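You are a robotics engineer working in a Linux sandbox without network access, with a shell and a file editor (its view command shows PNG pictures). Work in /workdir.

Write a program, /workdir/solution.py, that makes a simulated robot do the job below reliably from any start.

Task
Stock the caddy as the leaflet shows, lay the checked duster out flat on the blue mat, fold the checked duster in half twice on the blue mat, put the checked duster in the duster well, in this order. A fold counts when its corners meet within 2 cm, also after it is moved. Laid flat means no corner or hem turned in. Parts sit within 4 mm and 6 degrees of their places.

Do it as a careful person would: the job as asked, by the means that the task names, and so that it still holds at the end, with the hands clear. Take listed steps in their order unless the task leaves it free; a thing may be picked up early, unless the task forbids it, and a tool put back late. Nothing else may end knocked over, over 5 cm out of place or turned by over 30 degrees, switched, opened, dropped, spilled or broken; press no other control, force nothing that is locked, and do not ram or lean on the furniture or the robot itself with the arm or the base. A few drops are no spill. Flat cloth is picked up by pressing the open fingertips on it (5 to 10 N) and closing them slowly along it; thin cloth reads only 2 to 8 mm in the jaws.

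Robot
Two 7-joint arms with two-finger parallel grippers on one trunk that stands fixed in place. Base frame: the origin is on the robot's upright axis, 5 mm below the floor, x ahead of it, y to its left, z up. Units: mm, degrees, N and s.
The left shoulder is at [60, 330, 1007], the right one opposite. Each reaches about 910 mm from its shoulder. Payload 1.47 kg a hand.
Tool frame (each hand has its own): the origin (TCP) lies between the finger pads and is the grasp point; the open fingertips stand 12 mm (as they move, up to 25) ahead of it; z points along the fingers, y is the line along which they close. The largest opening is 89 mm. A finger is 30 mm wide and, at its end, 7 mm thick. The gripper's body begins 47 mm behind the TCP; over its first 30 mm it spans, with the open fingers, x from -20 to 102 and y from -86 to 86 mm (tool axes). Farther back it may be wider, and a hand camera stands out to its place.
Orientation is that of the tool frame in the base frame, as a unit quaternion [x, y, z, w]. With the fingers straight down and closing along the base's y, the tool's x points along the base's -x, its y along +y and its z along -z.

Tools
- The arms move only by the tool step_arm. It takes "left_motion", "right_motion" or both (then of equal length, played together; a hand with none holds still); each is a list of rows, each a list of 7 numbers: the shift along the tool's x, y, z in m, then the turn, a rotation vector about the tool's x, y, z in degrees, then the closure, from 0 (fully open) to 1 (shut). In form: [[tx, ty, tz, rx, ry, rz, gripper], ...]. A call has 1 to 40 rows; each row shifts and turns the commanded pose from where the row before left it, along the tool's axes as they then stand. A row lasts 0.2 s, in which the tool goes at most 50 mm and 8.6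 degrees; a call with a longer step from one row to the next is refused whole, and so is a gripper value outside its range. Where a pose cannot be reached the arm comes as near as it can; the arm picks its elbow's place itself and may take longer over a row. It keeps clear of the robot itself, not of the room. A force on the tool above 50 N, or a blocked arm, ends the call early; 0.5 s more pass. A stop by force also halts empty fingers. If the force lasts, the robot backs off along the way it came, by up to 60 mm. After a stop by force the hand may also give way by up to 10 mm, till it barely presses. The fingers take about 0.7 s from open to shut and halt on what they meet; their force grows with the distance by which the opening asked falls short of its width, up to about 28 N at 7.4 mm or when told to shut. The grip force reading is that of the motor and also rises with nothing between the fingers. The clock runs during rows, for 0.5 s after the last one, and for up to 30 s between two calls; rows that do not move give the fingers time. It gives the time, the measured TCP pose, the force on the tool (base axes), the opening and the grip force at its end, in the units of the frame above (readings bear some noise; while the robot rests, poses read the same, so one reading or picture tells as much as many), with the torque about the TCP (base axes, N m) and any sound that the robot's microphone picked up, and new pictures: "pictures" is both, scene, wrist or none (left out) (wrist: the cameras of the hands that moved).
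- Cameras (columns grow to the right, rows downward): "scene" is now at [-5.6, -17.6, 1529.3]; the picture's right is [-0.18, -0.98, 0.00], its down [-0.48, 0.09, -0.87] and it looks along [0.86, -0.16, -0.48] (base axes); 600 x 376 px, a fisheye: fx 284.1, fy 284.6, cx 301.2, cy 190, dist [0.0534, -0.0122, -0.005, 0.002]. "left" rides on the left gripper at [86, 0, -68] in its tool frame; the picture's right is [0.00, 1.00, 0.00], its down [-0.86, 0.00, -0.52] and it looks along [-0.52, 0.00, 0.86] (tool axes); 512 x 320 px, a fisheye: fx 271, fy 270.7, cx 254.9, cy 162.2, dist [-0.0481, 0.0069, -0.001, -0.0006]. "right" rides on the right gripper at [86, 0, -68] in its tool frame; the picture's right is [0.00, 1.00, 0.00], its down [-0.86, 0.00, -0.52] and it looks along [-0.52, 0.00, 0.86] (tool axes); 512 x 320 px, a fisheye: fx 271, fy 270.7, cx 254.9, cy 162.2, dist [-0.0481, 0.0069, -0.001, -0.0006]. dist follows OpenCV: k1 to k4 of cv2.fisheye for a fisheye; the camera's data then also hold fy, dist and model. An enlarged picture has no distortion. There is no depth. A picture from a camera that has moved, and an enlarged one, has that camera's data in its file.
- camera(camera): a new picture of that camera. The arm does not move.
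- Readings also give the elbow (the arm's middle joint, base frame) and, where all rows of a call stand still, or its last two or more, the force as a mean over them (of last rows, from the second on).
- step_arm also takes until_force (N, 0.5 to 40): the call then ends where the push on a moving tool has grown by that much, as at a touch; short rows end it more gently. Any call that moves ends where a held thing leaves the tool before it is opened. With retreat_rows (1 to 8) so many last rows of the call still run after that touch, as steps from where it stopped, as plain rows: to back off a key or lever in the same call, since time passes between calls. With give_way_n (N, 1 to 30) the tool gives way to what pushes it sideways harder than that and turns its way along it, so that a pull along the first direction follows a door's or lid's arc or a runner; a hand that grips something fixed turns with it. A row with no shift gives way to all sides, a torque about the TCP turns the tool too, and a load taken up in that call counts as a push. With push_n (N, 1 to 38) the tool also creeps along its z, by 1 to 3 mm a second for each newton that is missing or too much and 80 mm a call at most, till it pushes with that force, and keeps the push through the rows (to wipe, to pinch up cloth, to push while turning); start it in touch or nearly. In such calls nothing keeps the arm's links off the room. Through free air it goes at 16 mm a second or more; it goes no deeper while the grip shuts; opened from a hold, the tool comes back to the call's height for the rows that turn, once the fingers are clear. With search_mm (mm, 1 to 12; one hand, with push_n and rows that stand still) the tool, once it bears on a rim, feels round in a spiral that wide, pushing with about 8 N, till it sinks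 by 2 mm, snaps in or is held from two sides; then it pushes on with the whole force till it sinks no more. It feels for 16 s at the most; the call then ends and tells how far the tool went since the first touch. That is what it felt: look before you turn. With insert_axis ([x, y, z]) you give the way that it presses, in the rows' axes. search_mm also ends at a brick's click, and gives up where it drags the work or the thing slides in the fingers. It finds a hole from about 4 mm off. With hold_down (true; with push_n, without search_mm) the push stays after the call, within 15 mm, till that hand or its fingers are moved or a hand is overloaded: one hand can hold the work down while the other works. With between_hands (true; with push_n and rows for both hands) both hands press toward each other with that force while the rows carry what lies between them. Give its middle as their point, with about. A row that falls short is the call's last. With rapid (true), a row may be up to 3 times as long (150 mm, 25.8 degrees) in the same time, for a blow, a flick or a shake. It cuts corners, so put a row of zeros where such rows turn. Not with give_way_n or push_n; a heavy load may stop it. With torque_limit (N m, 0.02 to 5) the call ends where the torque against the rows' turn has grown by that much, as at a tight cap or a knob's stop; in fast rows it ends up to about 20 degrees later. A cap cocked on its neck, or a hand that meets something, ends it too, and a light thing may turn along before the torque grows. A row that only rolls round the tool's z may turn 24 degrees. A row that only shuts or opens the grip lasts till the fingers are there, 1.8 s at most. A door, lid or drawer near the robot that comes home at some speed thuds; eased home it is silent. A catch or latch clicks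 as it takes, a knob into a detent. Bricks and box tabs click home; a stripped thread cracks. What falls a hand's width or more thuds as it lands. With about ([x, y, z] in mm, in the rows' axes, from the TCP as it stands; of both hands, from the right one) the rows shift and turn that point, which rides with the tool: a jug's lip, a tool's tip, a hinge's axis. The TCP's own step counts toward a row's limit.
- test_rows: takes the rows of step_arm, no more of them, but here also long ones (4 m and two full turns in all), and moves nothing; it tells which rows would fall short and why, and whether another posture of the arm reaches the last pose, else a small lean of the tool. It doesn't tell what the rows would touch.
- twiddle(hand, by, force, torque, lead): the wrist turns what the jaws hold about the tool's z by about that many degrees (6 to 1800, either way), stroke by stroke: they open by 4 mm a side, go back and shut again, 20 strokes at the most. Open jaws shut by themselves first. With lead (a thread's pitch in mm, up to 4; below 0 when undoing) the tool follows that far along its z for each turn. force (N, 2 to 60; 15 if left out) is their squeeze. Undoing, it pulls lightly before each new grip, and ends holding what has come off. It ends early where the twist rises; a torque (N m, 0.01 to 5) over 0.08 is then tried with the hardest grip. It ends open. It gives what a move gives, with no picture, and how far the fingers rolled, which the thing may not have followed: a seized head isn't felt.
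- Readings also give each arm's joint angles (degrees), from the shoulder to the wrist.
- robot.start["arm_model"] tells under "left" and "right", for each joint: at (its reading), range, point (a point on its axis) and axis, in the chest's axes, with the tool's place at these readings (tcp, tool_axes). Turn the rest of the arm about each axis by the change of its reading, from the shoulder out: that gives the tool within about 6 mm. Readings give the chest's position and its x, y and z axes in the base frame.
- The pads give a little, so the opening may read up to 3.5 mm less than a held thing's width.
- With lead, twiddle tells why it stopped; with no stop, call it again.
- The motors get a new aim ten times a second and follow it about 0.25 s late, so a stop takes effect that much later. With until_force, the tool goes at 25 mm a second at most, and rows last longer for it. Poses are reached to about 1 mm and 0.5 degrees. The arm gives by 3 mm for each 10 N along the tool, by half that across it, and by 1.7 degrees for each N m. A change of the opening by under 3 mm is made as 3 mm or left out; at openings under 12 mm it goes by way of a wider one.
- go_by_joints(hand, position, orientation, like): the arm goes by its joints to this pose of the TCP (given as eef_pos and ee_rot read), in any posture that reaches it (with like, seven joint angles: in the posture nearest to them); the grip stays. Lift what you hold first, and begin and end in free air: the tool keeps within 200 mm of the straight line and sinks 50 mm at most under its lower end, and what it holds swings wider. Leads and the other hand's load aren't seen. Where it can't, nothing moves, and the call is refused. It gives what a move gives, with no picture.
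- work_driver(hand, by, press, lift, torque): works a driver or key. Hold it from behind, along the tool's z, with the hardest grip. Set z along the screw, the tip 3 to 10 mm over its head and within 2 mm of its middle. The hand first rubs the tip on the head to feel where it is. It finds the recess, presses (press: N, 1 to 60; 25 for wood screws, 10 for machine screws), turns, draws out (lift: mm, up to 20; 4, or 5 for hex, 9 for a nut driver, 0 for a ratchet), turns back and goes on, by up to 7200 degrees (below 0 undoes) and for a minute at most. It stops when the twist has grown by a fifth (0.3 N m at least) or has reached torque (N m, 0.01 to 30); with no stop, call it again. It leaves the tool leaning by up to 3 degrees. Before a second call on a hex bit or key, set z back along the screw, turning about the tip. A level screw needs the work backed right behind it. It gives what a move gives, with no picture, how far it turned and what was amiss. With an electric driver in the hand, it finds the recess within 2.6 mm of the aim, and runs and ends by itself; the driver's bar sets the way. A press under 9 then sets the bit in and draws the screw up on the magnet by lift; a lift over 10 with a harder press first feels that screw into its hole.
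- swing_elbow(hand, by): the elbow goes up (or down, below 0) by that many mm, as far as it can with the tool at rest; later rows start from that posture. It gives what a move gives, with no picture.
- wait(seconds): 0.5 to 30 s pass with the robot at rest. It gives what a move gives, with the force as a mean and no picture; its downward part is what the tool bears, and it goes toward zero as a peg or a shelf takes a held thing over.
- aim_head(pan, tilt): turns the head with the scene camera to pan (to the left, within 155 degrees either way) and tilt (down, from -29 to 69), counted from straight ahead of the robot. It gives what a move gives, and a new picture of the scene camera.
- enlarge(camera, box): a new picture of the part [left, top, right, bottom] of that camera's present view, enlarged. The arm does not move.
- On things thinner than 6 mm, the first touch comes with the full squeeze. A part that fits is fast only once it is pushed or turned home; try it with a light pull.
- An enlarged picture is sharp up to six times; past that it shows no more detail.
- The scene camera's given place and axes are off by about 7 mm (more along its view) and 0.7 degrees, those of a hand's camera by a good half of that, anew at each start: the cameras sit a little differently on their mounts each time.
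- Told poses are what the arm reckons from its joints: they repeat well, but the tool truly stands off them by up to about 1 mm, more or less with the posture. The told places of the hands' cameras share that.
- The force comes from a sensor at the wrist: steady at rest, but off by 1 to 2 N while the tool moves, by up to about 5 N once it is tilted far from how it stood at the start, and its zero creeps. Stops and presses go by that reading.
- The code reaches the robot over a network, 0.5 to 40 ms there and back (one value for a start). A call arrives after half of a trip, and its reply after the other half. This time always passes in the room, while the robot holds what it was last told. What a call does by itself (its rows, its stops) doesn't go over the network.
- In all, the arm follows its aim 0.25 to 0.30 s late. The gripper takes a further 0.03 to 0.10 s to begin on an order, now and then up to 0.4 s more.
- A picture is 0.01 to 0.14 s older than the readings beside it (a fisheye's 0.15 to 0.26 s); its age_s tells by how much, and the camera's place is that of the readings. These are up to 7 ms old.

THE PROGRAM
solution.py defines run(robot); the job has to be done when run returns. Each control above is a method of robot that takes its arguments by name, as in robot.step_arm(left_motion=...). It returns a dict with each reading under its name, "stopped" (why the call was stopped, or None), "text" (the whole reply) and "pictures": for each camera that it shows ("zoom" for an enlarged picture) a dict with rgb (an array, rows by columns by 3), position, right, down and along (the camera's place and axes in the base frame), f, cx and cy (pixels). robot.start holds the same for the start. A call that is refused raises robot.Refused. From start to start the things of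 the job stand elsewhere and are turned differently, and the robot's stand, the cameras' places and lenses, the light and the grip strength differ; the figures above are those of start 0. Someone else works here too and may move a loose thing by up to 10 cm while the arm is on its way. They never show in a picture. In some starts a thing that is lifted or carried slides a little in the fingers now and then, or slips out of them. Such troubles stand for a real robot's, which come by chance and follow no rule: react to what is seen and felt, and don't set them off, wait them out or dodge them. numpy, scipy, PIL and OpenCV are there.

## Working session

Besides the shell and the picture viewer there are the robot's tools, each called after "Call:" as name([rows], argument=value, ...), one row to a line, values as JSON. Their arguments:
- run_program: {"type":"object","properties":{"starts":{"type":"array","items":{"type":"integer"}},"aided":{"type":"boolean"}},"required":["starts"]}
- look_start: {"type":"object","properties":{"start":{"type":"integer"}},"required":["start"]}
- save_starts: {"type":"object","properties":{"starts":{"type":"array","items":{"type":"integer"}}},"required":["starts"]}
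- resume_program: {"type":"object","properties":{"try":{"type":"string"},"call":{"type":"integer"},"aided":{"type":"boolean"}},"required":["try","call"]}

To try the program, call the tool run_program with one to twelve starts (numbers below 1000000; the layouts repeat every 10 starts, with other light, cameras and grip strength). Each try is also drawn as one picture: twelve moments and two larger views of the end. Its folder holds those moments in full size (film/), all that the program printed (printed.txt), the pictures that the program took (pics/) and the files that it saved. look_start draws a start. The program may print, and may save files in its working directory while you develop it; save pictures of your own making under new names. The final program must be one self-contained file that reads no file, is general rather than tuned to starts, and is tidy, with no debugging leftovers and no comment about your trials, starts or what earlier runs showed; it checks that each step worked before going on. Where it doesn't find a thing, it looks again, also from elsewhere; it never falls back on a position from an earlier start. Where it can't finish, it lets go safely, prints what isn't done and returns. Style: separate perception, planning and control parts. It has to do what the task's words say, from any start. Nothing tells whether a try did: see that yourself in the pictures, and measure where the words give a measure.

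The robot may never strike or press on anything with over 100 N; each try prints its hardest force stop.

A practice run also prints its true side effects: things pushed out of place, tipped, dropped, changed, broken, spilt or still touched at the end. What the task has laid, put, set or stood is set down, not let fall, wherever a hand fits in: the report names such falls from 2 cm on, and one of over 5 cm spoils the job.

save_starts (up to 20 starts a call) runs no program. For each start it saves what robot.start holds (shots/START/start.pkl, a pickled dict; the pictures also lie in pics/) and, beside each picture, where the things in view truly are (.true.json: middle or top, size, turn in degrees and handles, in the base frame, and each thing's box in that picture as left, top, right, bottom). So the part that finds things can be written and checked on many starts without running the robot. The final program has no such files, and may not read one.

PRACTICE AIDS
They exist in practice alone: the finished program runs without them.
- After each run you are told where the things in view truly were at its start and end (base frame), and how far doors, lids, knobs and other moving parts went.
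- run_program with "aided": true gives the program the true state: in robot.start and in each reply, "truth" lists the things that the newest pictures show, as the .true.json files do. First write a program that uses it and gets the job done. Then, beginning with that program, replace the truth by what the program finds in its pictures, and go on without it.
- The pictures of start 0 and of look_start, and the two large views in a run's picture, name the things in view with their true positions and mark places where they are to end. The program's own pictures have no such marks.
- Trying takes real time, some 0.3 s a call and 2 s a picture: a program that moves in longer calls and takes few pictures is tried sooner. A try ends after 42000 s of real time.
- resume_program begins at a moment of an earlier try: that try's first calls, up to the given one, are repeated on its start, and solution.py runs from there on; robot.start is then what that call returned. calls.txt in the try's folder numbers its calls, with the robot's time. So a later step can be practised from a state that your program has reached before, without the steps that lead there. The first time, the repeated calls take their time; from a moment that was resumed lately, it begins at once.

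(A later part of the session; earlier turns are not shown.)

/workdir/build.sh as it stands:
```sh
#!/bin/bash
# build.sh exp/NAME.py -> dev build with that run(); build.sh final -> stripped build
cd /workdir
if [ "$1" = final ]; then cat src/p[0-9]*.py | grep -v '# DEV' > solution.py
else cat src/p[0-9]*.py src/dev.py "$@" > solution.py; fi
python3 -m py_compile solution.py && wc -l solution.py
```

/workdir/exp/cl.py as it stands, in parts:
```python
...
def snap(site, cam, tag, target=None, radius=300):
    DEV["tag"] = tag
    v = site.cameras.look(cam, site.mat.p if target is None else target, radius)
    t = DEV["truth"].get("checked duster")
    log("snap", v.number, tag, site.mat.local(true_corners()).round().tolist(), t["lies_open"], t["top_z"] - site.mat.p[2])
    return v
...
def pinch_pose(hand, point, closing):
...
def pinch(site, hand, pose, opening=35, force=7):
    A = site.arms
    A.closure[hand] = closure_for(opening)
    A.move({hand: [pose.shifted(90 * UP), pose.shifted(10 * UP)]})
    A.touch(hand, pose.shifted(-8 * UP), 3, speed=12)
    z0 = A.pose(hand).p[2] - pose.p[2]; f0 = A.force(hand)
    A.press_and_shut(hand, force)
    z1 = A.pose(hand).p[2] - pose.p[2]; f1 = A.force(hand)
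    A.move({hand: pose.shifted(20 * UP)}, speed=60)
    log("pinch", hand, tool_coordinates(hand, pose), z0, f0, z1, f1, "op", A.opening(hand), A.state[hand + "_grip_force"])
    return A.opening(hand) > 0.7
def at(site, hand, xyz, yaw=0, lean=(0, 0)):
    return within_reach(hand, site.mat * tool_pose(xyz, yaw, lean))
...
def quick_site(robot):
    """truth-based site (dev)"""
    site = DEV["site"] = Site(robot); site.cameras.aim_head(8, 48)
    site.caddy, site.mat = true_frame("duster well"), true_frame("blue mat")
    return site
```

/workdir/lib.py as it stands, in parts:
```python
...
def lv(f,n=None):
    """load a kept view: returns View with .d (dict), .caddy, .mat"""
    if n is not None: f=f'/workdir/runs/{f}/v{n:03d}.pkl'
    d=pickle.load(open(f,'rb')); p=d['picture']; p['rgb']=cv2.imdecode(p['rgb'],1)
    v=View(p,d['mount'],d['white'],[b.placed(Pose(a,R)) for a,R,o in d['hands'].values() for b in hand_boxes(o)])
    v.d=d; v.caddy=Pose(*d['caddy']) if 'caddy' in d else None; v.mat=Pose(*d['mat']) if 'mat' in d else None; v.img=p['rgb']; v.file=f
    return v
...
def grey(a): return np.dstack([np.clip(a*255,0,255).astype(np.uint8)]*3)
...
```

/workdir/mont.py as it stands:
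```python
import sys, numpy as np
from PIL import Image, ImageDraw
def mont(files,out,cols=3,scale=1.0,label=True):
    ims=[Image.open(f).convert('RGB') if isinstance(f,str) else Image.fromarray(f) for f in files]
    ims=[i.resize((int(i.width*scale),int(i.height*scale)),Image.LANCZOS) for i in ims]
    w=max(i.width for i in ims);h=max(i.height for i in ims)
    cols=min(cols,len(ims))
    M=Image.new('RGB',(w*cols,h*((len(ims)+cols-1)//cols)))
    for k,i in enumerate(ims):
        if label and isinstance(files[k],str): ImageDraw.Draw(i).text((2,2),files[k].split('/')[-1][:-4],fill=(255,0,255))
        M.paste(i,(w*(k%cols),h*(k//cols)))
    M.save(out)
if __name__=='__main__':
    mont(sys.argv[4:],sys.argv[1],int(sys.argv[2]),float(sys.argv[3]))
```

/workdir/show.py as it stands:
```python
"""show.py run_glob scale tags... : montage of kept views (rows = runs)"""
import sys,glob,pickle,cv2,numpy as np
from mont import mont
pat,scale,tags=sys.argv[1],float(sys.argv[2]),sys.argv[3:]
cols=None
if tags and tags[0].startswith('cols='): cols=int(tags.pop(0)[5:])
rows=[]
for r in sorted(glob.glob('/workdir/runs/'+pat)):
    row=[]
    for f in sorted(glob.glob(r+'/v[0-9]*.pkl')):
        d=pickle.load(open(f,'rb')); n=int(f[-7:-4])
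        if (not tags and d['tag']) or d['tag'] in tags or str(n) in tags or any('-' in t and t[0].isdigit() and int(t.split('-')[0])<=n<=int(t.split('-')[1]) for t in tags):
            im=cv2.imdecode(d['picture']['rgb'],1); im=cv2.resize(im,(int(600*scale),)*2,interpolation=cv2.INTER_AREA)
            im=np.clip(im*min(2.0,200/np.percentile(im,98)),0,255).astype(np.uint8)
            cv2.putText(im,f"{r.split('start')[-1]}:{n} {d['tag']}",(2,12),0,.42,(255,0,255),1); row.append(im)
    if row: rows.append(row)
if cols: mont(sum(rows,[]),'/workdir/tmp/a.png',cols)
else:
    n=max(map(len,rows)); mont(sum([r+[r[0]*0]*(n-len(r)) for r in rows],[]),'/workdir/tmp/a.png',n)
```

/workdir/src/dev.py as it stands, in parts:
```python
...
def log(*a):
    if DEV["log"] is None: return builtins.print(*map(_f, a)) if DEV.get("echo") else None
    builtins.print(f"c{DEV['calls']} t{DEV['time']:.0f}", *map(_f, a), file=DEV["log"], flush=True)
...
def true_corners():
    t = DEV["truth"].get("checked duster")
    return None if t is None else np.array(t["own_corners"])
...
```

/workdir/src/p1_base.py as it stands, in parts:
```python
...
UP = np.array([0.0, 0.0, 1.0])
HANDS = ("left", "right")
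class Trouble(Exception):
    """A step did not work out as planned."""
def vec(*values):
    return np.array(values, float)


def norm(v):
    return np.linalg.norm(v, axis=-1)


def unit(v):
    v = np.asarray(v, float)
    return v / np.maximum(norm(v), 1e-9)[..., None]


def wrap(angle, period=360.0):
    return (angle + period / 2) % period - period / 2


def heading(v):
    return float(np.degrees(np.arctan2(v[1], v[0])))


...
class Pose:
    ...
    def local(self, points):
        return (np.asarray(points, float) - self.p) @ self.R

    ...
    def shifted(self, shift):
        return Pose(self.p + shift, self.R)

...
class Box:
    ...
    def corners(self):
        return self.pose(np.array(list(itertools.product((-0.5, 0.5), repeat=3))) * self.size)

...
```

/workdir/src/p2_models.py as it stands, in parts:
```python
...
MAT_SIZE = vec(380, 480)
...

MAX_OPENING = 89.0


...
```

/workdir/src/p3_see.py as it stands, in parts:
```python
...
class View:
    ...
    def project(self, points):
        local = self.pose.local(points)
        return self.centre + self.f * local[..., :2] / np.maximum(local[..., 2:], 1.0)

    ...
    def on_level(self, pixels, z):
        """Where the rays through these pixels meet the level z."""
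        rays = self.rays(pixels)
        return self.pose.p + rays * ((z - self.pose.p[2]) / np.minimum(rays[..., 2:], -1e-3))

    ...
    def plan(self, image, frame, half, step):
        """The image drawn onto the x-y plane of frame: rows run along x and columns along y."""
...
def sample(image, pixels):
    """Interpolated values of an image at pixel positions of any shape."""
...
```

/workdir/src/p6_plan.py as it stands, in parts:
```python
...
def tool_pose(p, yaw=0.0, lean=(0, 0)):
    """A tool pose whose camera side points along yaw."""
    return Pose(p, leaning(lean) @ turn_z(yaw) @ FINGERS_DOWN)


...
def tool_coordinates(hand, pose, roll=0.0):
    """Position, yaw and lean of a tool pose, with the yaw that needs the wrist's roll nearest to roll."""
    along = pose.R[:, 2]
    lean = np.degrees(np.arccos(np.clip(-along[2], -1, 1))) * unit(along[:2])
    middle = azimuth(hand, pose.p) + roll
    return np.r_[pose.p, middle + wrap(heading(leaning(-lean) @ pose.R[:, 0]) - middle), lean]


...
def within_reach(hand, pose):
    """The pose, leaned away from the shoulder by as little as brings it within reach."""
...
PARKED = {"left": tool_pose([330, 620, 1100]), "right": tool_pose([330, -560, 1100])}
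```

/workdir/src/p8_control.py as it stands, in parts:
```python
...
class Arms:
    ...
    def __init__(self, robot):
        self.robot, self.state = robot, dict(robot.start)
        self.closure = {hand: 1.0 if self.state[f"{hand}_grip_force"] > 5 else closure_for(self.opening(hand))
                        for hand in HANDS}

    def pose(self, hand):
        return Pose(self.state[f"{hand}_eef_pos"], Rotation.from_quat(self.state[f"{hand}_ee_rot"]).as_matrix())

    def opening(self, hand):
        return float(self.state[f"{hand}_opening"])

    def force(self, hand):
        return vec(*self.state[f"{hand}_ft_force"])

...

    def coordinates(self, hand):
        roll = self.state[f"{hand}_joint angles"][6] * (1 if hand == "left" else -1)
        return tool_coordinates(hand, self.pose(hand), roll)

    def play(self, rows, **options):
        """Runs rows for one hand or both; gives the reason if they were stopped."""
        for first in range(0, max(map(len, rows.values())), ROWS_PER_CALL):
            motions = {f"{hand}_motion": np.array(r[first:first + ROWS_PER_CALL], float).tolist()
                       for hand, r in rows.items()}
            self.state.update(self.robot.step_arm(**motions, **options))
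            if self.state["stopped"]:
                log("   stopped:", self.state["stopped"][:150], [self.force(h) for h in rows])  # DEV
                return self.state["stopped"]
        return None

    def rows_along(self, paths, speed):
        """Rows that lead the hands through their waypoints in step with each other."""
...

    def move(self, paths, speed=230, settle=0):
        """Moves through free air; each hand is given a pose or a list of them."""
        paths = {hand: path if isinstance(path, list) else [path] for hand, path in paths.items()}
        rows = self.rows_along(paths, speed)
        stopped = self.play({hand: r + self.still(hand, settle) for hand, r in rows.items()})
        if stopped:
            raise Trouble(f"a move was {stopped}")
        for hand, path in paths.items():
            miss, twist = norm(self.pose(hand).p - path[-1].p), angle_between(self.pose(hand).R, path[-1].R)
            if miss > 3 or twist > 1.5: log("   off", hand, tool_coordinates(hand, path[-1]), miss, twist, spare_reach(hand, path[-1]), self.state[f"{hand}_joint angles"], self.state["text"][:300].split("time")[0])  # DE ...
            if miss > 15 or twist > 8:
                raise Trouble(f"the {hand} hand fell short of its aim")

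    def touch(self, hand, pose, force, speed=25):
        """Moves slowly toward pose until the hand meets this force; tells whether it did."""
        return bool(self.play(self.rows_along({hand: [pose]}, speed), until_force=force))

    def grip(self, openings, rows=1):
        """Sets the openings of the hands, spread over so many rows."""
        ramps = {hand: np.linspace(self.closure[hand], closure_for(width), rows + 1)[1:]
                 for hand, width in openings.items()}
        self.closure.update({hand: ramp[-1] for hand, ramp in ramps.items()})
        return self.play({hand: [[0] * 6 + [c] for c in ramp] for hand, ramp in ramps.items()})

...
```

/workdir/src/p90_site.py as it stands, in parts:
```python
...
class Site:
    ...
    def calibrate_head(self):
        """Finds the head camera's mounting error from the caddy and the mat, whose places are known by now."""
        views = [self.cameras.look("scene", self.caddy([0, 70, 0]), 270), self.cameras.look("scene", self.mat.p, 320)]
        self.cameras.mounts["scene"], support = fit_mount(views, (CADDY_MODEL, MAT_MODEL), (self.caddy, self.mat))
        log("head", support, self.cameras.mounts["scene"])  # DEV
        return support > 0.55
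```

View /workdir/tmp/a.png

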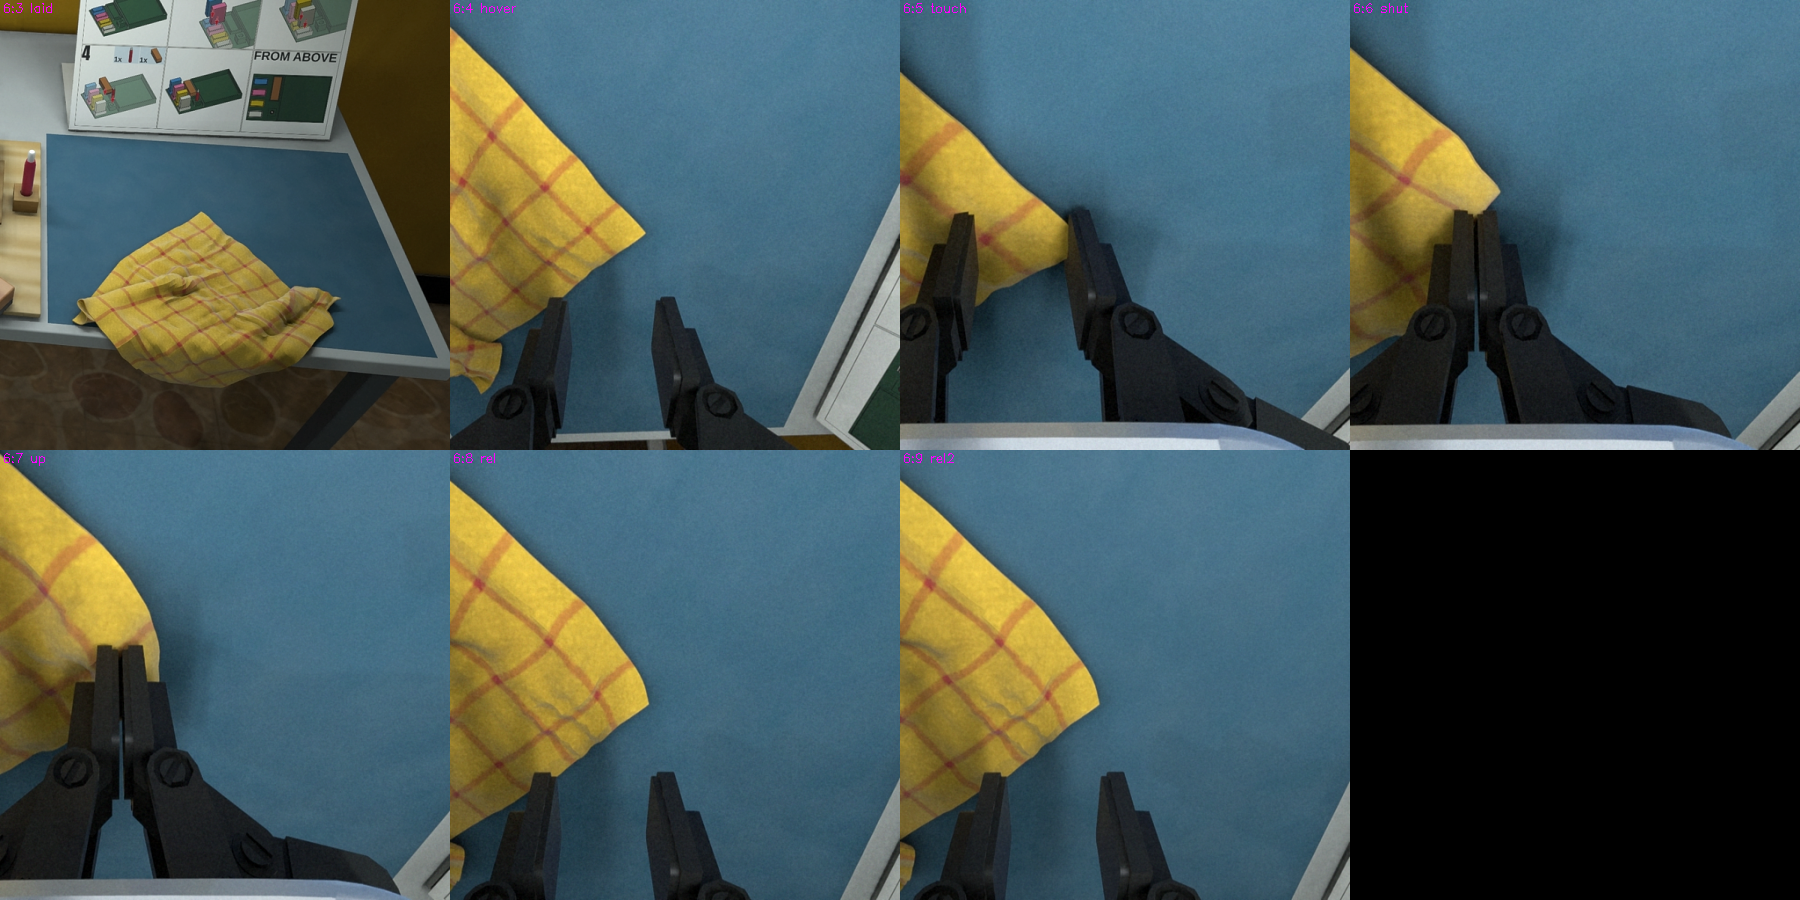

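```bash
cd /workdir && cat >> src/p2_models.py <<'EOF'
EOF
python3 - <<'EOF'
p='/workdir/src/p2_models.py'; s=open(p).read()
s=s.replace('''MAX_OPENING = 89.0
''','''# The duster is square, with eight red lines each way; its hems run half a check outside the last lines.
DUSTER_SIZE = 300.0
CHECK = DUSTER_SIZE / 8

MAX_OPENING = 89.0
''')
open(p,'w').write(s)
p='/workdir/src/p8_control.py'; s=open(p).read()
s=s.replace('''                        for hand in HANDS}

    def pose''','''                        for hand in HANDS}
        self.aims = {}

    def pose''')
s=s.replace('''    def coordinates(self, hand):
        roll = self.state[f"{hand}_joint angles"][6] * (1 if hand == "left" else -1)
        return tool_coordinates(hand, self.pose(hand), roll)''','''    def coordinates(self, hand):
        """Where the next rows begin: under a load that bends the arm, this is its last aim and not its reading."""
        roll = self.state[f"{hand}_joint angles"][6] * (1 if hand == "left" else -1)
        return tool_coordinates(hand, self.aims.pop(hand, self.pose(hand)), roll)''')
s=s.replace("def move(self, paths, speed=230, settle=0):","def move(self, paths, speed=230, settle=2, loaded=False):")
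s=s.replace('''            if miss > 3 or twist > 1.5:''','''            if miss > 3 + 9 * loaded or twist > 1.5 + loaded:''')
s=s.replace('''            if miss > 15 or twist > 8:
                raise Trouble(f"the {hand} hand fell short of its aim")''','''            if miss > 25 or twist > 8:
                raise Trouble(f"the {hand} hand fell short of its aim")
            if loaded:
                self.aims[hand] = path[-1]''')
s=s.replace('''log("   stopped:", self.state["stopped"][:150], [self.force(h) for h in rows])''','''if "as much as was asked" not in self.state["stopped"]: log("   STOPPED:", self.state["stopped"][:150], [self.force(h) for h in rows])''')
open(p,'w').write(s)
EOF
cat > src/p5_cloth.py <<'EOF'


# ======================================================================================
# Perception: the duster
# ======================================================================================

@dataclass
class Tip:
    """A pointed place of the duster's outline, the directions of the sides that leave it, and
    how well the checks there match those of one of the cloth's own corners."""
    index: int
    p: np.ndarray
    onward: np.ndarray
    backward: np.ndarray
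    trueness: float = 0.0

    @property
    def inward(self):
        return unit(np.cross(UP, self.onward - self.backward))

    @property
    def angle(self):
        return (heading(self.backward) - heading(self.onward)) % 360


class Silhouette:
    """The duster as a view shows it on a level plane, drawn with one pixel per mm."""
    HALF = vec(300, 330)

    def __init__(self, view, frame):
        self.view, self.frame = view, frame
        self.rgb = view.plan(view.rgb, frame, self.HALF, 1.0)
        red, green, blue = cv2.split(cv2.GaussianBlur(self.rgb, (0, 0), 0.9))
        xs, ys = np.indices(red.shape) - self.HALF[:, None, None]
        warm = (red - blue > 0.25 * (red + blue) + 3) & (np.abs(xs) < MAT_SIZE[0] / 2 + 8) & (np.abs(ys) < MAT_SIZE[1] / 2 + 6)
        warm = cv2.morphologyEx(warm.astype(np.uint8), cv2.MORPH_OPEN, np.ones((3, 3), np.uint8))
        contours = cv2.findContours(warm, cv2.RETR_EXTERNAL, cv2.CHAIN_APPROX_NONE)[0]
        contour = max(contours, key=cv2.contourArea, default=np.zeros((1, 1, 2), np.int32))
        self.area = cv2.contourArea(contour)
        self.mask = cv2.drawContours(np.zeros_like(warm), [contour], -1, 1, -1)
        self.outline = self.points_at(even_loop(contour[:, 0].astype(float)))
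        self.lines = red_lines(green / (red + 1), self.mask)

    def points_at(self, pixels):
        return self.frame(np.insert(pixels[..., ::-1] - self.HALF, 2, 0, axis=-1))

    def pixels_at(self, points):
        return (self.frame.local(points)[..., :2] + self.HALF)[..., ::-1]

    def stretch(self, first, last):
        return self.outline[np.arange(first, last) % len(self.outline)]

    def tips(self, arm=22):
        """The places where the outline turns outward by more than 35 degrees."""
        ahead, behind = (unit(np.roll(self.outline, -k, 0) - self.outline) for k in (arm, -arm))
        bend = np.degrees(np.arctan2(np.cross(-behind, ahead)[:, 2], np.sum(-behind * ahead, -1)))
        peaks = np.flatnonzero((bend > 35) & (bend == ndimage.maximum_filter1d(bend, 2 * arm, mode="wrap")))
        return [self.tip_at(int(index)) for index in peaks]

    def tip_at(self, index):
        onward, backward = (unit(self.stretch(index + s * 32 - 8, index + s * 32 + 8).mean(0)
                                 - self.stretch(index + s * 9 - 4, index + s * 9 + 4).mean(0)) for s in (1, -1))
        tip = Tip(index, self.outline[index], onward, backward)
        tip.p = tip.p - 1.5 * tip.inward
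        if 50 < tip.angle < 130:
            tip.trueness = self.corner_match(tip)
        return tip

    def corner_match(self, tip):
        """The correlation of the red lines near a tip with those near a corner of the cloth."""
        steps = np.arange(-1.0, 46)
        patch = sample(self.lines, self.pixels_at(tip.p + steps[:, None, None] * tip.onward + steps[:, None] * tip.backward))
        line = np.exp(-0.5 * ((steps[5:-5] - CHECK / 2) / 2.2) ** 2).astype(np.float32)
        along = cv2.matchTemplate(patch, np.tile(line, (len(line), 1)), cv2.TM_CCOEFF_NORMED)[5].max()
        across = cv2.matchTemplate(patch.T.copy(), np.tile(line, (len(line), 1)), cv2.TM_CCOEFF_NORMED)[5].max()
        return float(np.sqrt(2 * max(along, 0) * max(across, 0)))


def even_loop(pixels):
    """A closed contour, smoothed and spaced by one pixel; it runs anticlockwise as seen from above."""
    smooth = ndimage.gaussian_filter1d(pixels, 1.5, axis=0, mode="wrap")
    if cv2.contourArea(smooth.astype(np.float32), oriented=True) > 0:
        smooth = smooth[::-1]
    closed = np.vstack([smooth, smooth[:1]])
    along = np.r_[0, np.cumsum(norm(np.diff(closed, axis=0)))]
    return np.stack([np.interp(np.arange(max(along[-1], 1)), along, values) for values in closed.T], -1)


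def red_lines(greenness, mask):
    """How much redder than their surroundings the cloth's pixels are."""
    inner = cv2.erode(mask, np.ones((5, 5), np.uint8)).astype(np.float32)
    around = cv2.GaussianBlur(greenness * inner, (0, 0), 5) / (cv2.GaussianBlur(inner, (0, 0), 5) + 1e-3)
    return cv2.GaussianBlur((around - greenness) * inner, (0, 0), 1)
EOF
cat >> lib.py <<'EOF'
def tk(v):
    t=[t for t in v.d['truth'] if t['name']=='checked duster']
    return np.array(t[0]['own_corners']) if t else np.zeros((0,3))
def draw_sil(S,K=(),lines=False,tips=None):
    im=grey(.4+S.lines*8) if lines else np.clip(S.rgb*200/max(1,np.percentile(S.rgb,98)),0,255).astype(np.uint8)
    px=lambda p:tuple(int(round(a)) for a in S.pixels_at(p))
    for t in S.tips() if tips is None else tips:
        for d in (t.onward,t.backward): cv2.line(im,px(t.p),px(t.p+30*d),(255,0,255),1,cv2.LINE_AA)
        cv2.putText(im,f'{t.trueness:.2f}',px(t.p-22*t.inward+[4,-16,0]),0,.5,(255,255,255),1)
    for k in K: cv2.circle(im,px(S.view.on_level(S.view.project(k),S.frame.p[2])),5,(0,255,0),1)
    return im[70:520,70:590]
EOF
python3 -c "
from lib import *
ims=[];L=[]
for r,n in (('012_start6',3),('011_start7',5),('011_start3',5),('011_start5',3)):
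    v=lv(r,n); S=Silhouette(v,v.mat); ims.append(draw_sil(S,tk(v))); L.append(draw_sil(S,tk(v),True))
mont(ims+L,'tmp/a.png',4,.85)
"
```

```text
(no output)
```

View /workdir/tmp/a.png

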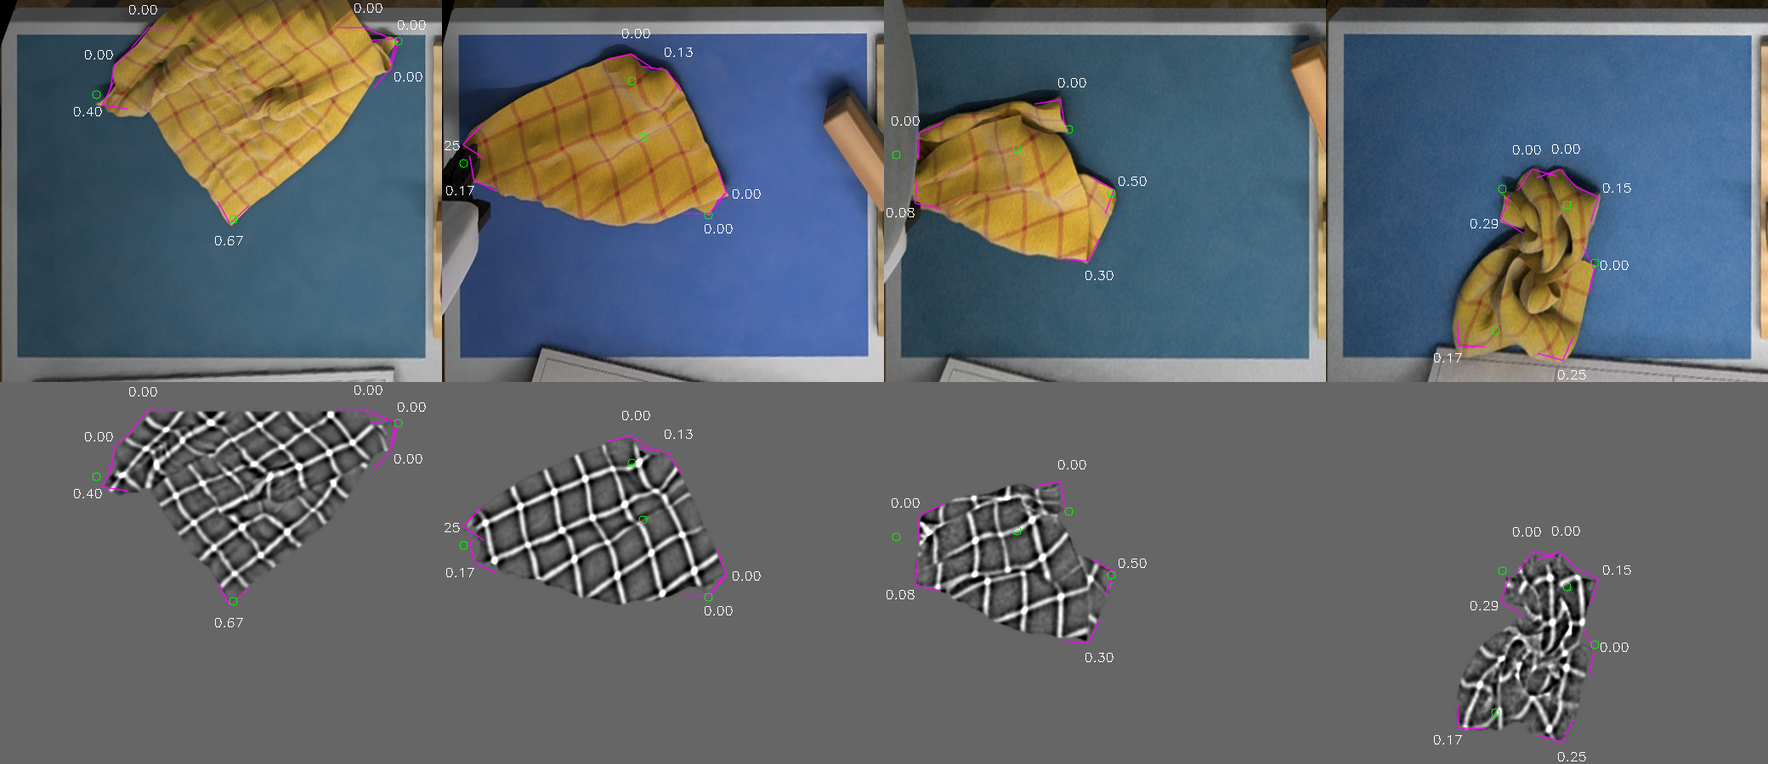

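```bash
cd /workdir && python3 - <<'EOF'
p='/workdir/exp/cl.py'; s=open(p).read()
s=s.replace('''site.mat.local(true_corners()).round().tolist(), t["lies_open"], t["top_z"] - site.mat.p[2])''','''str(site.mat.local(true_corners()).round().astype(int).tolist()).replace(" ", ""), t["lies_open"], int(t["top_z"] - site.mat.p[2]))''')
s=s.replace('''log("pinch", hand, tool_coordinates(hand, pose), z0, f0, z1, f1, "op", A.opening(hand), A.state[hand + "_grip_force"])''','''log("pinch", hand, tool_coordinates(hand, pose)[3:].round(), z0, "op", A.opening(hand))''')
s=s.replace("    A.move({hand: pose.shifted(20 * UP)}, speed=60)\n","    A.play(A.rows_along({hand: [pose.shifted(20 * UP)]}, 60))\n")
open(p,'w').write(s)
EOF
cat > exp/e4.py <<'EOF'
def see(site, tag):
    site.arms.move({"left": tool_pose([400, 330, 1080]), "right": PARKED["right"]})
    return Silhouette(snap(site, "scene", tag), site.mat.shifted(3 * UP))
def take(site, hand, tip, inset=22, opening=36):
    for k in range(3):
        p = tip.p + (inset + 6 * k) * tip.inward; p[2] = site.mat.p[2]
        pose = pinch_pose(hand, p, heading(tip.inward))
        if pose is None: raise Trouble("out of reach")
        if pinch(site, hand, pose, opening + 6 * k): return pose
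    raise Trouble("no pinch")
def extreme(S, d):
    return S.tip_at(int((S.outline @ d).argmax()))
def spread(site, tips, way):
    A, M = site.arms, site.mat
    P = {h: take(site, h, t) if t else A.pose(h) for h, t in tips.items()}
    gap = min(norm(P["left"].p - P["right"].p), 240); rot = wrap(90 - heading(P["left"].p - P["right"].p))
    yaw = {h: float(np.clip(wrap(P[h].yaw + rot), -150, 100) if h == "left" else np.clip(wrap(P[h].yaw + rot), -120, 130)) for h in HANDS}
    x0 = -60
    A.move({h: [within_reach(h, P[h].shifted(100 * UP)), at(site, h, (x0, y, 330), yaw[h])] for h, y in (("left", 190), ("right", 190 - gap))}, speed=160)
    A.touch("right", at(site, "right", (x0, -240, 330), yaw["right"]), 5)
    width = norm(A.pose("left")([0, 0, 20]) - A.pose("right")([0, 0, 20])); y = M.local(A.pose("right").p)[1]
    log("width", width, A.force("right"), A.opening("left"), A.opening("right"))
    snap(site, "scene", "taut", M([x0, 30, 170]))
    if way < 0: path = ((140, 330), (80, 275), (-130, 55), (-150, 35)) if width < 290 else ((140, 250), (80, 190), (-50, 55), (-70, 35))
    else: path = ((-190, 330), (-130, 275), (90, 55), (110, 35)) if width < 290 else ((-180, 250), (-120, 190), (20, 55), (40, 35))
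    A.move({h: [at(site, h, (x, yy, z), yaw[h]) for x, z in path] for h, yy in (("left", 190), ("right", y + 5))}, speed=130, loaded=True)
    A.grip({h: 22 for h in HANDS})
    A.move({h: within_reach(h, A.pose(h).shifted(120 * UP + M.R[:, 1] * s * 15)) for h, s in (("left", 1), ("right", -1))}, speed=150)
    return width, {h: A.pose(h).p for h in HANDS}
@guarded
def run(robot):
    site = quick_site(robot); A = site.arms; M = site.mat; X, Y = M.R[:, 0], M.R[:, 1]
    A.move(PARKED); site.calibrate_head()
    S = see(site, "heap")
    t = extreme(S, -X); take(site, "right", t, 18, 45)
    A.move({"right": [within_reach("right", A.pose("right").shifted(200 * UP)), at(site, "right", (-60, 250, 430))]}, speed=180)
    A.move({"right": [at(site, "right", (-60, 190, 370)), at(site, "right", (-60, -40, 160)), at(site, "right", (-60, -150, 60))]}, speed=140)
    S = Silhouette(snap(site, "scene", "tail"), site.mat.shifted(3 * UP))
    spread(site, {"left": extreme(S, Y), "right": None}, -1)
    S = see(site, "s1")
    spread(site, {"left": extreme(S, Y - .4 * X), "right": extreme(S, X + .2 * Y)}, 1)
    S = see(site, "s2")
    spread(site, {"left": extreme(S, Y - X), "right": extreme(S, -X - Y)}, -1)
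    S = see(site, "s3")
EOF
./build.sh exp/cl.py exp/e4.py
```

```text
1246 solution.py
```

Call:
run_program(starts=[3,5,1,6], aided=true)

```text
start 3: the program ran to its end; ended at 154 s after 57 calls; force stops 0; side effects: none; picture: runs/013_start3/film.png
truly, at the start (base frame, mm): chalk carton middle [529.0, 475.0, 798.0], turned -88.0 degrees; chalk carton middle [532.0, 387.0, 798.0], turned -88.0 degrees; chalk carton middle [534.0, 299.0, 798.0], turned -88.0 degrees; chalk carton middle [537.0, 211.0, 798.0], turned -88.0 degrees; board rubber middle [542.0, 24.0, 774.0], turned 115.0 degrees; chalk holder middle [695.0, 46.0, 808.0], turned -88.0 degrees; checked duster middle [754.0, -223.0, 763.0], its own corners [[735.0, -167.0, 745.0], [668.0, -229.0, 761.0], [812.0, -297.0, 745.0], [815.0, -184.0, 745.0]], 24% lying open; blue mat top [691.0, -228.0, 745.0], turned -88.0 degrees; duster well top [711.0, 202.0, 761.0], turned -88.0 degrees; caddy kit board middle [660.0, 271.0, 762.0], turned -88.0 degrees; blackboard caddy middle [708.0, 273.0, 773.0], turned -88.0 degrees
truly, at the end (base frame, mm): chalk carton middle [529.0, 475.0, 798.0], turned -88.0 degrees; chalk carton middle [532.0, 387.0, 798.0], turned -88.0 degrees; chalk carton middle [534.0, 299.0, 798.0], turned -88.0 degrees; chalk carton middle [537.0, 211.0, 798.0], turned -88.0 degrees; board rubber middle [542.0, 24.0, 774.0], turned 115.0 degrees; chalk holder middle [695.0, 46.0, 808.0], turned -88.0 degrees; checked duster middle [654.0, -250.0, 749.0], its own corners [[763.0, -255.0, 745.0], [576.0, -65.0, 747.0], [731.0, -249.0, 745.0], [620.0, -422.0, 747.0]], 52% lying open; blue mat top [691.0, -228.0, 745.0], turned -88.0 degrees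; duster well top [711.0, 202.0, 761.0], turned -88.0 degrees; caddy kit board middle [660.0, 271.0, 762.0], turned -88.0 degrees; blackboard caddy middle [708.0, 273.0, 773.0], turned -88.0 degrees

start 5: the program ran to its end; ended at 148 s after 61 calls; force stops 0; side effects: none; picture: runs/013_start5/film.png
truly, at the start (base frame, mm): chalk carton middle [503.0, 570.0, 793.0], turned -85.0 degrees; chalk carton middle [510.0, 482.0, 793.0], turned -85.0 degrees; chalk carton middle [518.0, 395.0, 793.0], turned -85.0 degrees; chalk carton middle [525.0, 307.0, 793.0], turned -85.0 degrees; board rubber middle [534.0, 188.0, 768.0], turned 5.0 degrees; chalk holder middle [691.0, 150.0, 802.0], turned -85.0 degrees; checked duster middle [763.0, -131.0, 754.0], its own corners [[708.0, -100.0, 740.0], [682.0, -174.0, 755.0], [863.0, -171.0, 740.0], [773.0, -61.0, 740.0]], 29% lying open; blue mat top [700.0, -124.0, 739.0], turned -85.0 degrees; duster well top [698.0, 306.0, 755.0], turned -85.0 degrees; caddy kit board middle [645.0, 373.0, 757.0], turned -85.0 degrees; blackboard caddy middle [693.0, 377.0, 768.0], turned -85.0 degrees
truly, at the end (base frame, mm): chalk carton middle [503.0, 570.0, 793.0], turned -85.0 degrees; chalk carton middle [510.0, 482.0, 793.0], turned -85.0 degrees; chalk carton middle [518.0, 395.0, 793.0], turned -85.0 degrees; chalk carton middle [525.0, 307.0, 793.0], turned -85.0 degrees; board rubber middle [534.0, 188.0, 768.0], turned 5.0 degrees; chalk holder middle [691.0, 150.0, 802.0], turned -85.0 degrees; checked duster middle [634.0, -49.0, 742.0], its own corners [[515.0, 63.0, 740.0], [523.0, -208.0, 740.0], [736.0, -133.0, 742.0], [750.0, 102.0, 740.0]], 87% lying open; blue mat top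 [700.0, -124.0, 739.0], turned -85.0 degrees; duster well top [698.0, 306.0, 755.0], turned -85.0 degrees; caddy kit board middle [645.0, 373.0, 757.0], turned -85.0 degrees; blackboard caddy middle [693.0, 377.0, 768.0], turned -85.0 degrees

start 1: the program ran to its end; ended at 114 s after 42 calls; force stops 1, the hardest at 84 N; side effects: board rubber is still touched; picture: runs/013_start1/film.png
truly, at the start (base frame, mm): chalk carton middle [597.0, 462.0, 785.0], turned -95.0 degrees; chalk carton middle [589.0, 375.0, 785.0], turned -95.0 degrees; chalk carton middle [581.0, 287.0, 785.0], turned -95.0 degrees; chalk carton middle [573.0, 200.0, 785.0], turned -95.0 degrees; board rubber middle [565.0, 11.0, 761.0], turned 162.0 degrees; chalk holder middle [710.0, 16.0, 795.0], turned -95.0 degrees; checked duster middle [660.0, -279.0, 747.0], its own corners [[650.0, -219.0, 733.0], [578.0, -249.0, 738.0], [689.0, -395.0, 733.0], [711.0, -234.0, 734.0]], 30% lying open; blue mat top [672.0, -255.0, 732.0], turned -95.0 degrees; duster well top [744.0, 169.0, 748.0], turned -95.0 degrees; caddy kit board middle [703.0, 244.0, 749.0], turned -95.0 degrees; blackboard caddy middle [750.0, 240.0, 760.0], turned -95.0 degrees
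truly, at the end (base frame, mm): chalk carton middle [597.0, 462.0, 785.0], turned -95.0 degrees; chalk carton middle [589.0, 375.0, 785.0], turned -95.0 degrees; chalk carton middle [581.0, 287.0, 785.0], turned -95.0 degrees; chalk carton middle [573.0, 200.0, 785.0], turned -95.0 degrees; board rubber middle [565.0, 10.0, 761.0], turned 162.0 degrees; chalk holder middle [710.0, 16.0, 795.0], turned -95.0 degrees; checked duster middle [689.0, -190.0, 733.0], its own corners [[564.0, -42.0, 733.0], [532.0, -317.0, 743.0], [798.0, -336.0, 733.0], [832.0, -68.0, 733.0]], 90% lying open; blue mat top [672.0, -255.0, 732.0], turned -95.0 degrees; duster well top [744.0, 169.0, 748.0], turned -95.0 degrees; caddy kit board middle [703.0, 244.0, 749.0], turned -95.0 degrees; blackboard caddy middle [750.0, 240.0, 760.0], turned -95.0 degrees
EXC Trouble('a move was stopped in row 13 (left hand): the force on the tool passed its limit at 84 N (the readings are from after the stop); the commanded pose is now the measured one')

start 6: the program ran to its end; ended at 33 s after 13 calls; force stops 0; side effects: chalk cloth is still touched; picture: runs/013_start6/film.png
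truly, at the start (base frame, mm): chalk carton middle [547.0, 401.0, 787.0], turned -88.0 degrees; chalk carton middle [550.0, 313.0, 787.0], turned -88.0 degrees; chalk carton middle [553.0, 225.0, 787.0], turned -88.0 degrees; chalk carton middle [556.0, 137.0, 787.0], turned -88.0 degrees; board rubber middle [547.0, 33.0, 762.0], turned -35.0 degrees; chalk holder middle [715.0, -28.0, 796.0], turned -88.0 degrees; checked duster middle [699.0, -289.0, 749.0], its own corners [[682.0, -230.0, 734.0], [615.0, -273.0, 743.0], [727.0, -416.0, 734.0], [758.0, -246.0, 736.0]], 30% lying open; blue mat top [711.0, -302.0, 733.0], turned -88.0 degrees; duster well top [730.0, 128.0, 749.0], turned -88.0 degrees; caddy kit board middle [679.0, 197.0, 751.0], turned -88.0 degrees; blackboard caddy middle [727.0, 199.0, 762.0], turned -88.0 degrees
truly, at the end (base frame, mm): chalk carton middle [547.0, 401.0, 787.0], turned -88.0 degrees; chalk carton middle [550.0, 313.0, 787.0], turned -88.0 degrees; chalk carton middle [553.0, 225.0, 787.0], turned -88.0 degrees; chalk carton middle [556.0, 137.0, 787.0], turned -88.0 degrees; board rubber middle [547.0, 33.0, 762.0], turned -35.0 degrees; chalk holder middle [715.0, -28.0, 796.0], turned -88.0 degrees; checked duster middle [683.0, -349.0, 749.0], its own corners [[670.0, -324.0, 750.0], [642.0, -454.0, 793.0], [653.0, -262.0, 736.0], [748.0, -220.0, 735.0]], 27% lying open; blue mat top [711.0, -302.0, 733.0], turned -88.0 degrees; duster well top [730.0, 128.0, 749.0], turned -88.0 degrees; blackboard set leaflet middle [1014.0, -294.0, 866.0], turned -86.0 degrees
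EXC Trouble('out of reach')
```

```bash
cd /workdir; for s in runs/013*; do echo == $s; grep -v '^  \|^$' $s/log.txt | cut -c1-160 ; done; python3 show.py '013*' .42 tail taut s1 s2 s3
```

```text
== runs/013_start1
c4 t7 head 0.96 [ 5.4  2.8  3.1  0.1 -0.1 -0.5]
c6 t10 snap 3 heap [[-25,34,1],[-94,-2,6],[29,-138,1],[37,24,2]] 0.30 51
c7 t13    off right [ 598.6 -246.   767.   -69.     0.     0. ] 4.09 0.57 170.83 [15.90 31.20 -7.70 110.40 6.00 38.60 74.00] 
c10 t24 pinch right [-69.   0.   0.] 4.30 op 2.00
c13 t33 snap 4 tail [[-66,97,1],[-68,-156,13],[-47,36,1],[-64,213,2]] 0.48 44
c17 t47 pinch left [-17.   0.   0.] 0.70 op 2.70
c19 t57 width 383.16 [ 0.2  4.4 -0.2] 3.20 2.40
c20 t57 snap 5 taut [[-93,6,139],[-66,-209,283],[-51,-13,182],[-59,187,299]] 0.37 321
c23 t66    off left [619.8 -44.5 888.7 -18.2   0.    0. ] 3.60 0.48 28.80 [28.00 46.50 9.70 62.30 -7.80 72.00 19.00] 
c25 t69 snap 6 s1 [[36,17,1],[-58,-204,1],[49,-8,1],[-94,181,1]] 0.49 20
c29 t79 pinch left [6. 0. 0.] 1.00 op 2.40
c33 t93 pinch right [-83.   0.   0.] 0.70 op 2.40
c35 t98 width 243.28 [ 0.5  2.  -0.2] 2.40 2.40
c36 t98 snap 7 taut [[-67,186,50],[-70,-89,49],[-61,-62,311],[-52,185,301]] 0.13 326
c40 t111    off right [ 330. -560. 1100.    0.    0.    0.] 3.51 0.38 200.38 [-12.50 -26.30 -20.80 118.40 -9.10 86.40 -30.50] 
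c41 t111 snap 8 s2 [[-126,203,1],[-134,-74,11],[133,-70,1],[143,200,1]] 0.90 17
c42 t114    STOPPED: stopped in row 13 (left hand): the force on the tool passed its limit at 84 N (the readings are from after the stop); the commanded pose is
c42 t114 Traceback (most recent call last):
<run_path>.Trouble: a move was stopped in row 13 (left hand): the force on the tool passed its limit at 84 N (the readings are from after the stop); the command
== runs/013_start3
c4 t7 head 0.93 [ 12.1   7.  -11.6  -0.4  -0.3   0.1]
c6 t10 snap 3 heap [[46,59,0],[-23,0,16],[119,-73,0],[125,40,0]] 0.24 61
c7 t13    off right [ 688.3 -205.   780.    78.7    0.     0. ] 3.37 0.17 75.08 [33.80 50.20 -31.20 81.60 28.60 56.30 -83.10] 
c10 t20 pinch right [79.  0.  0.] 1.80 op 2.00
c13 t29 snap 4 tail [[-30,-60,1],[-91,-144,50],[-4,46,0],[-66,16,0]] 0.31 65
c17 t41 pinch left [-40.  19. -16.] 1.75 op 0.80
c19 t46    STOPPED: stopped in row 5 (left hand): the held thing left the tool; the commanded pose is now the measured one [[-0.7 -0.2 -0.4]]
c19 t46 width 208.68 [-0.7 -0.2 -0.4] 0.00 2.00
c20 t46 snap 5 taut [[-44,0,206],[-91,-21,320],[-56,48,89],[-14,-35,81]] 0.12 335
c25 t57 snap 6 s1 [[-47,18,0],[-185,-21,24],[59,1,0],[34,-57,0]] 0.32 45
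c29 t72 pinch left [ 5. 20.  2.] 1.06 op 2.80
c33 t88 pinch right [94.  0.  0.] 4.30 op 3.20
c35 t93 width 173.50 [-0.3  2.5  0.1] 2.80 3.20
c36 t93 snap 7 taut [[-27,142,297],[-57,168,119],[-52,29,293],[-68,-30,257]] 0.18 331
c39 t102    off left [794.  -15.8 900.3 -53.3  25.1 -12.2] 3.36 0.00 6.82 [15.70 60.40 20.20 48.50 -21.90 45.80 -20.00] 
c41 t106 snap 8 s2 [[144,143,0],[-65,182,2],[122,38,0],[41,-34,3]] 0.43 35
c45 t116 pinch left [-121.    0.    0.] 0.90 op 2.40
c49 t131 pinch right [-77.   0.   0.] 2.00 op 3.20
c51 t141 width 331.30 [0.  3.7 0. ] 2.40 3.20
c52 t141 snap 9 taut [[-39,18,166],[-67,189,289],[-86,-6,165],[-71,-186,288]] 0.26 317
c55 t150    off left [ 614.9  -23.9  901.  -138.6    0.4    0. ] 3.88 0.28 42.37 [13.30 44.90 30.90 68.40 -22.80 72.30 -94.90] 
c57 t154 snap 10 s3 [[71,-29,0],[-109,167,2],[39,-22,0],[-78,-191,2]] 0.52 23
== runs/013_start5
c4 t7 head 0.98 [ 5.5  1.2  2.3 -0.7 -0.4  0. ]
c6 t9 snap 3 heap [[10,23,1],[-22,-48,16],[158,-61,1],[78,56,1]] 0.29 48
c7 t14    off right [ 681.9 -131.2  774.   -54.9    0.     0. ] 4.09 0.12 62.93 [24.20 49.30 -9.20 77.80 8.50 53.70 68.00] 
c10 t20 pinch right [-55.   0.   0.] 5.60 op 3.20
c13 t29 snap 4 tail [[-55,-107,1],[-44,-152,75],[24,57,1],[-155,128,1]] 0.44 75
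c17 t39 pinch left [35.  0.  0.] 1.40 op 2.40
c19 t46 width 312.99 [-0.3  3.8 -0.1] 2.40 3.20
c20 t46 snap 5 taut [[-64,-31,192],[-45,-131,344],[-1,33,154],[-65,192,296]] 0.39 344
c23 t54    off right [ 642.7 -269.   894.6  -12.1    0.2   -0.7] 3.31 0.57 113.01 [10.50 26.00 -5.30 94.30 1.30 59.70 17.50] 
c25 t57 snap 6 s1 [[13,-20,1],[-78,-157,16],[121,21,7],[-92,202,1]] 0.53 32
c29 t66 pinch left [46.  0.  0.] 1.50 op 2.40
c33 t82 pinch right [66. 12. 28.] 2.35 op 0.00
c37 t92 pinch right [66. 10. 23.] 1.15 op 1.90
c39 t97 width 234.95 [-0.6  4.2 -0.9] 2.40 1.90
c40 t97 snap 7 taut [[-68,148,56],[-99,-107,81],[-45,-48,298],[-64,187,295]] 0.19 317
c43 t106    off left [791.6  89.7 895.5  -1.3  14.8  -5.1] 5.04 0.69 0.84 [17.20 59.00 1.50 43.80 -1.70 61.50 17.60] 
c43 t106    off right [ 816.3 -176.2  895.    19.3   15.7    3.4] 5.06 0.65 0.86 [15.10 60.70 -10.00 41.70 9.40 62.20 -11.10] 
c45 t110 snap 8 s2 [[-102,163,1],[-114,-99,2],[145,-50,1],[122,208,1]] 0.84 23
c49 t121 pinch left [47.  0.  0.] 2.60 op 2.70
c53 t131 pinch right [-22.   0.   0.] 1.20 op 2.40
c55 t136 width 247.44 [-0.4  3.4 -0.9] 2.70 2.40
c56 t136 snap 9 taut [[-64,194,294],[-79,-55,301],[-62,-29,64],[-56,218,75]] 0.17 323
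c61 t148 snap 10 s3 [[-168,202,1],[-184,-68,1],[35,-12,3],[70,221,1]] 0.87 22
== runs/013_start6
c4 t7 head 1.00 [ 3.2  1.7 -8.8  0.6 -1.4 -0. ]
c6 t10 snap 3 heap [[-26,73,1],[-95,32,10],[12,-114,1],[49,54,3]] 0.30 56
c10 t24 pinch right [64.  0.  0.] 1.80 op 2.90
c13 t33 snap 4 tail [[-42,-21,17],[-74,-149,60],[-57,42,3],[40,81,2]] 0.27 60
c13 t33 Traceback (most recent call last):
<run_path>.Trouble: out of reach
```

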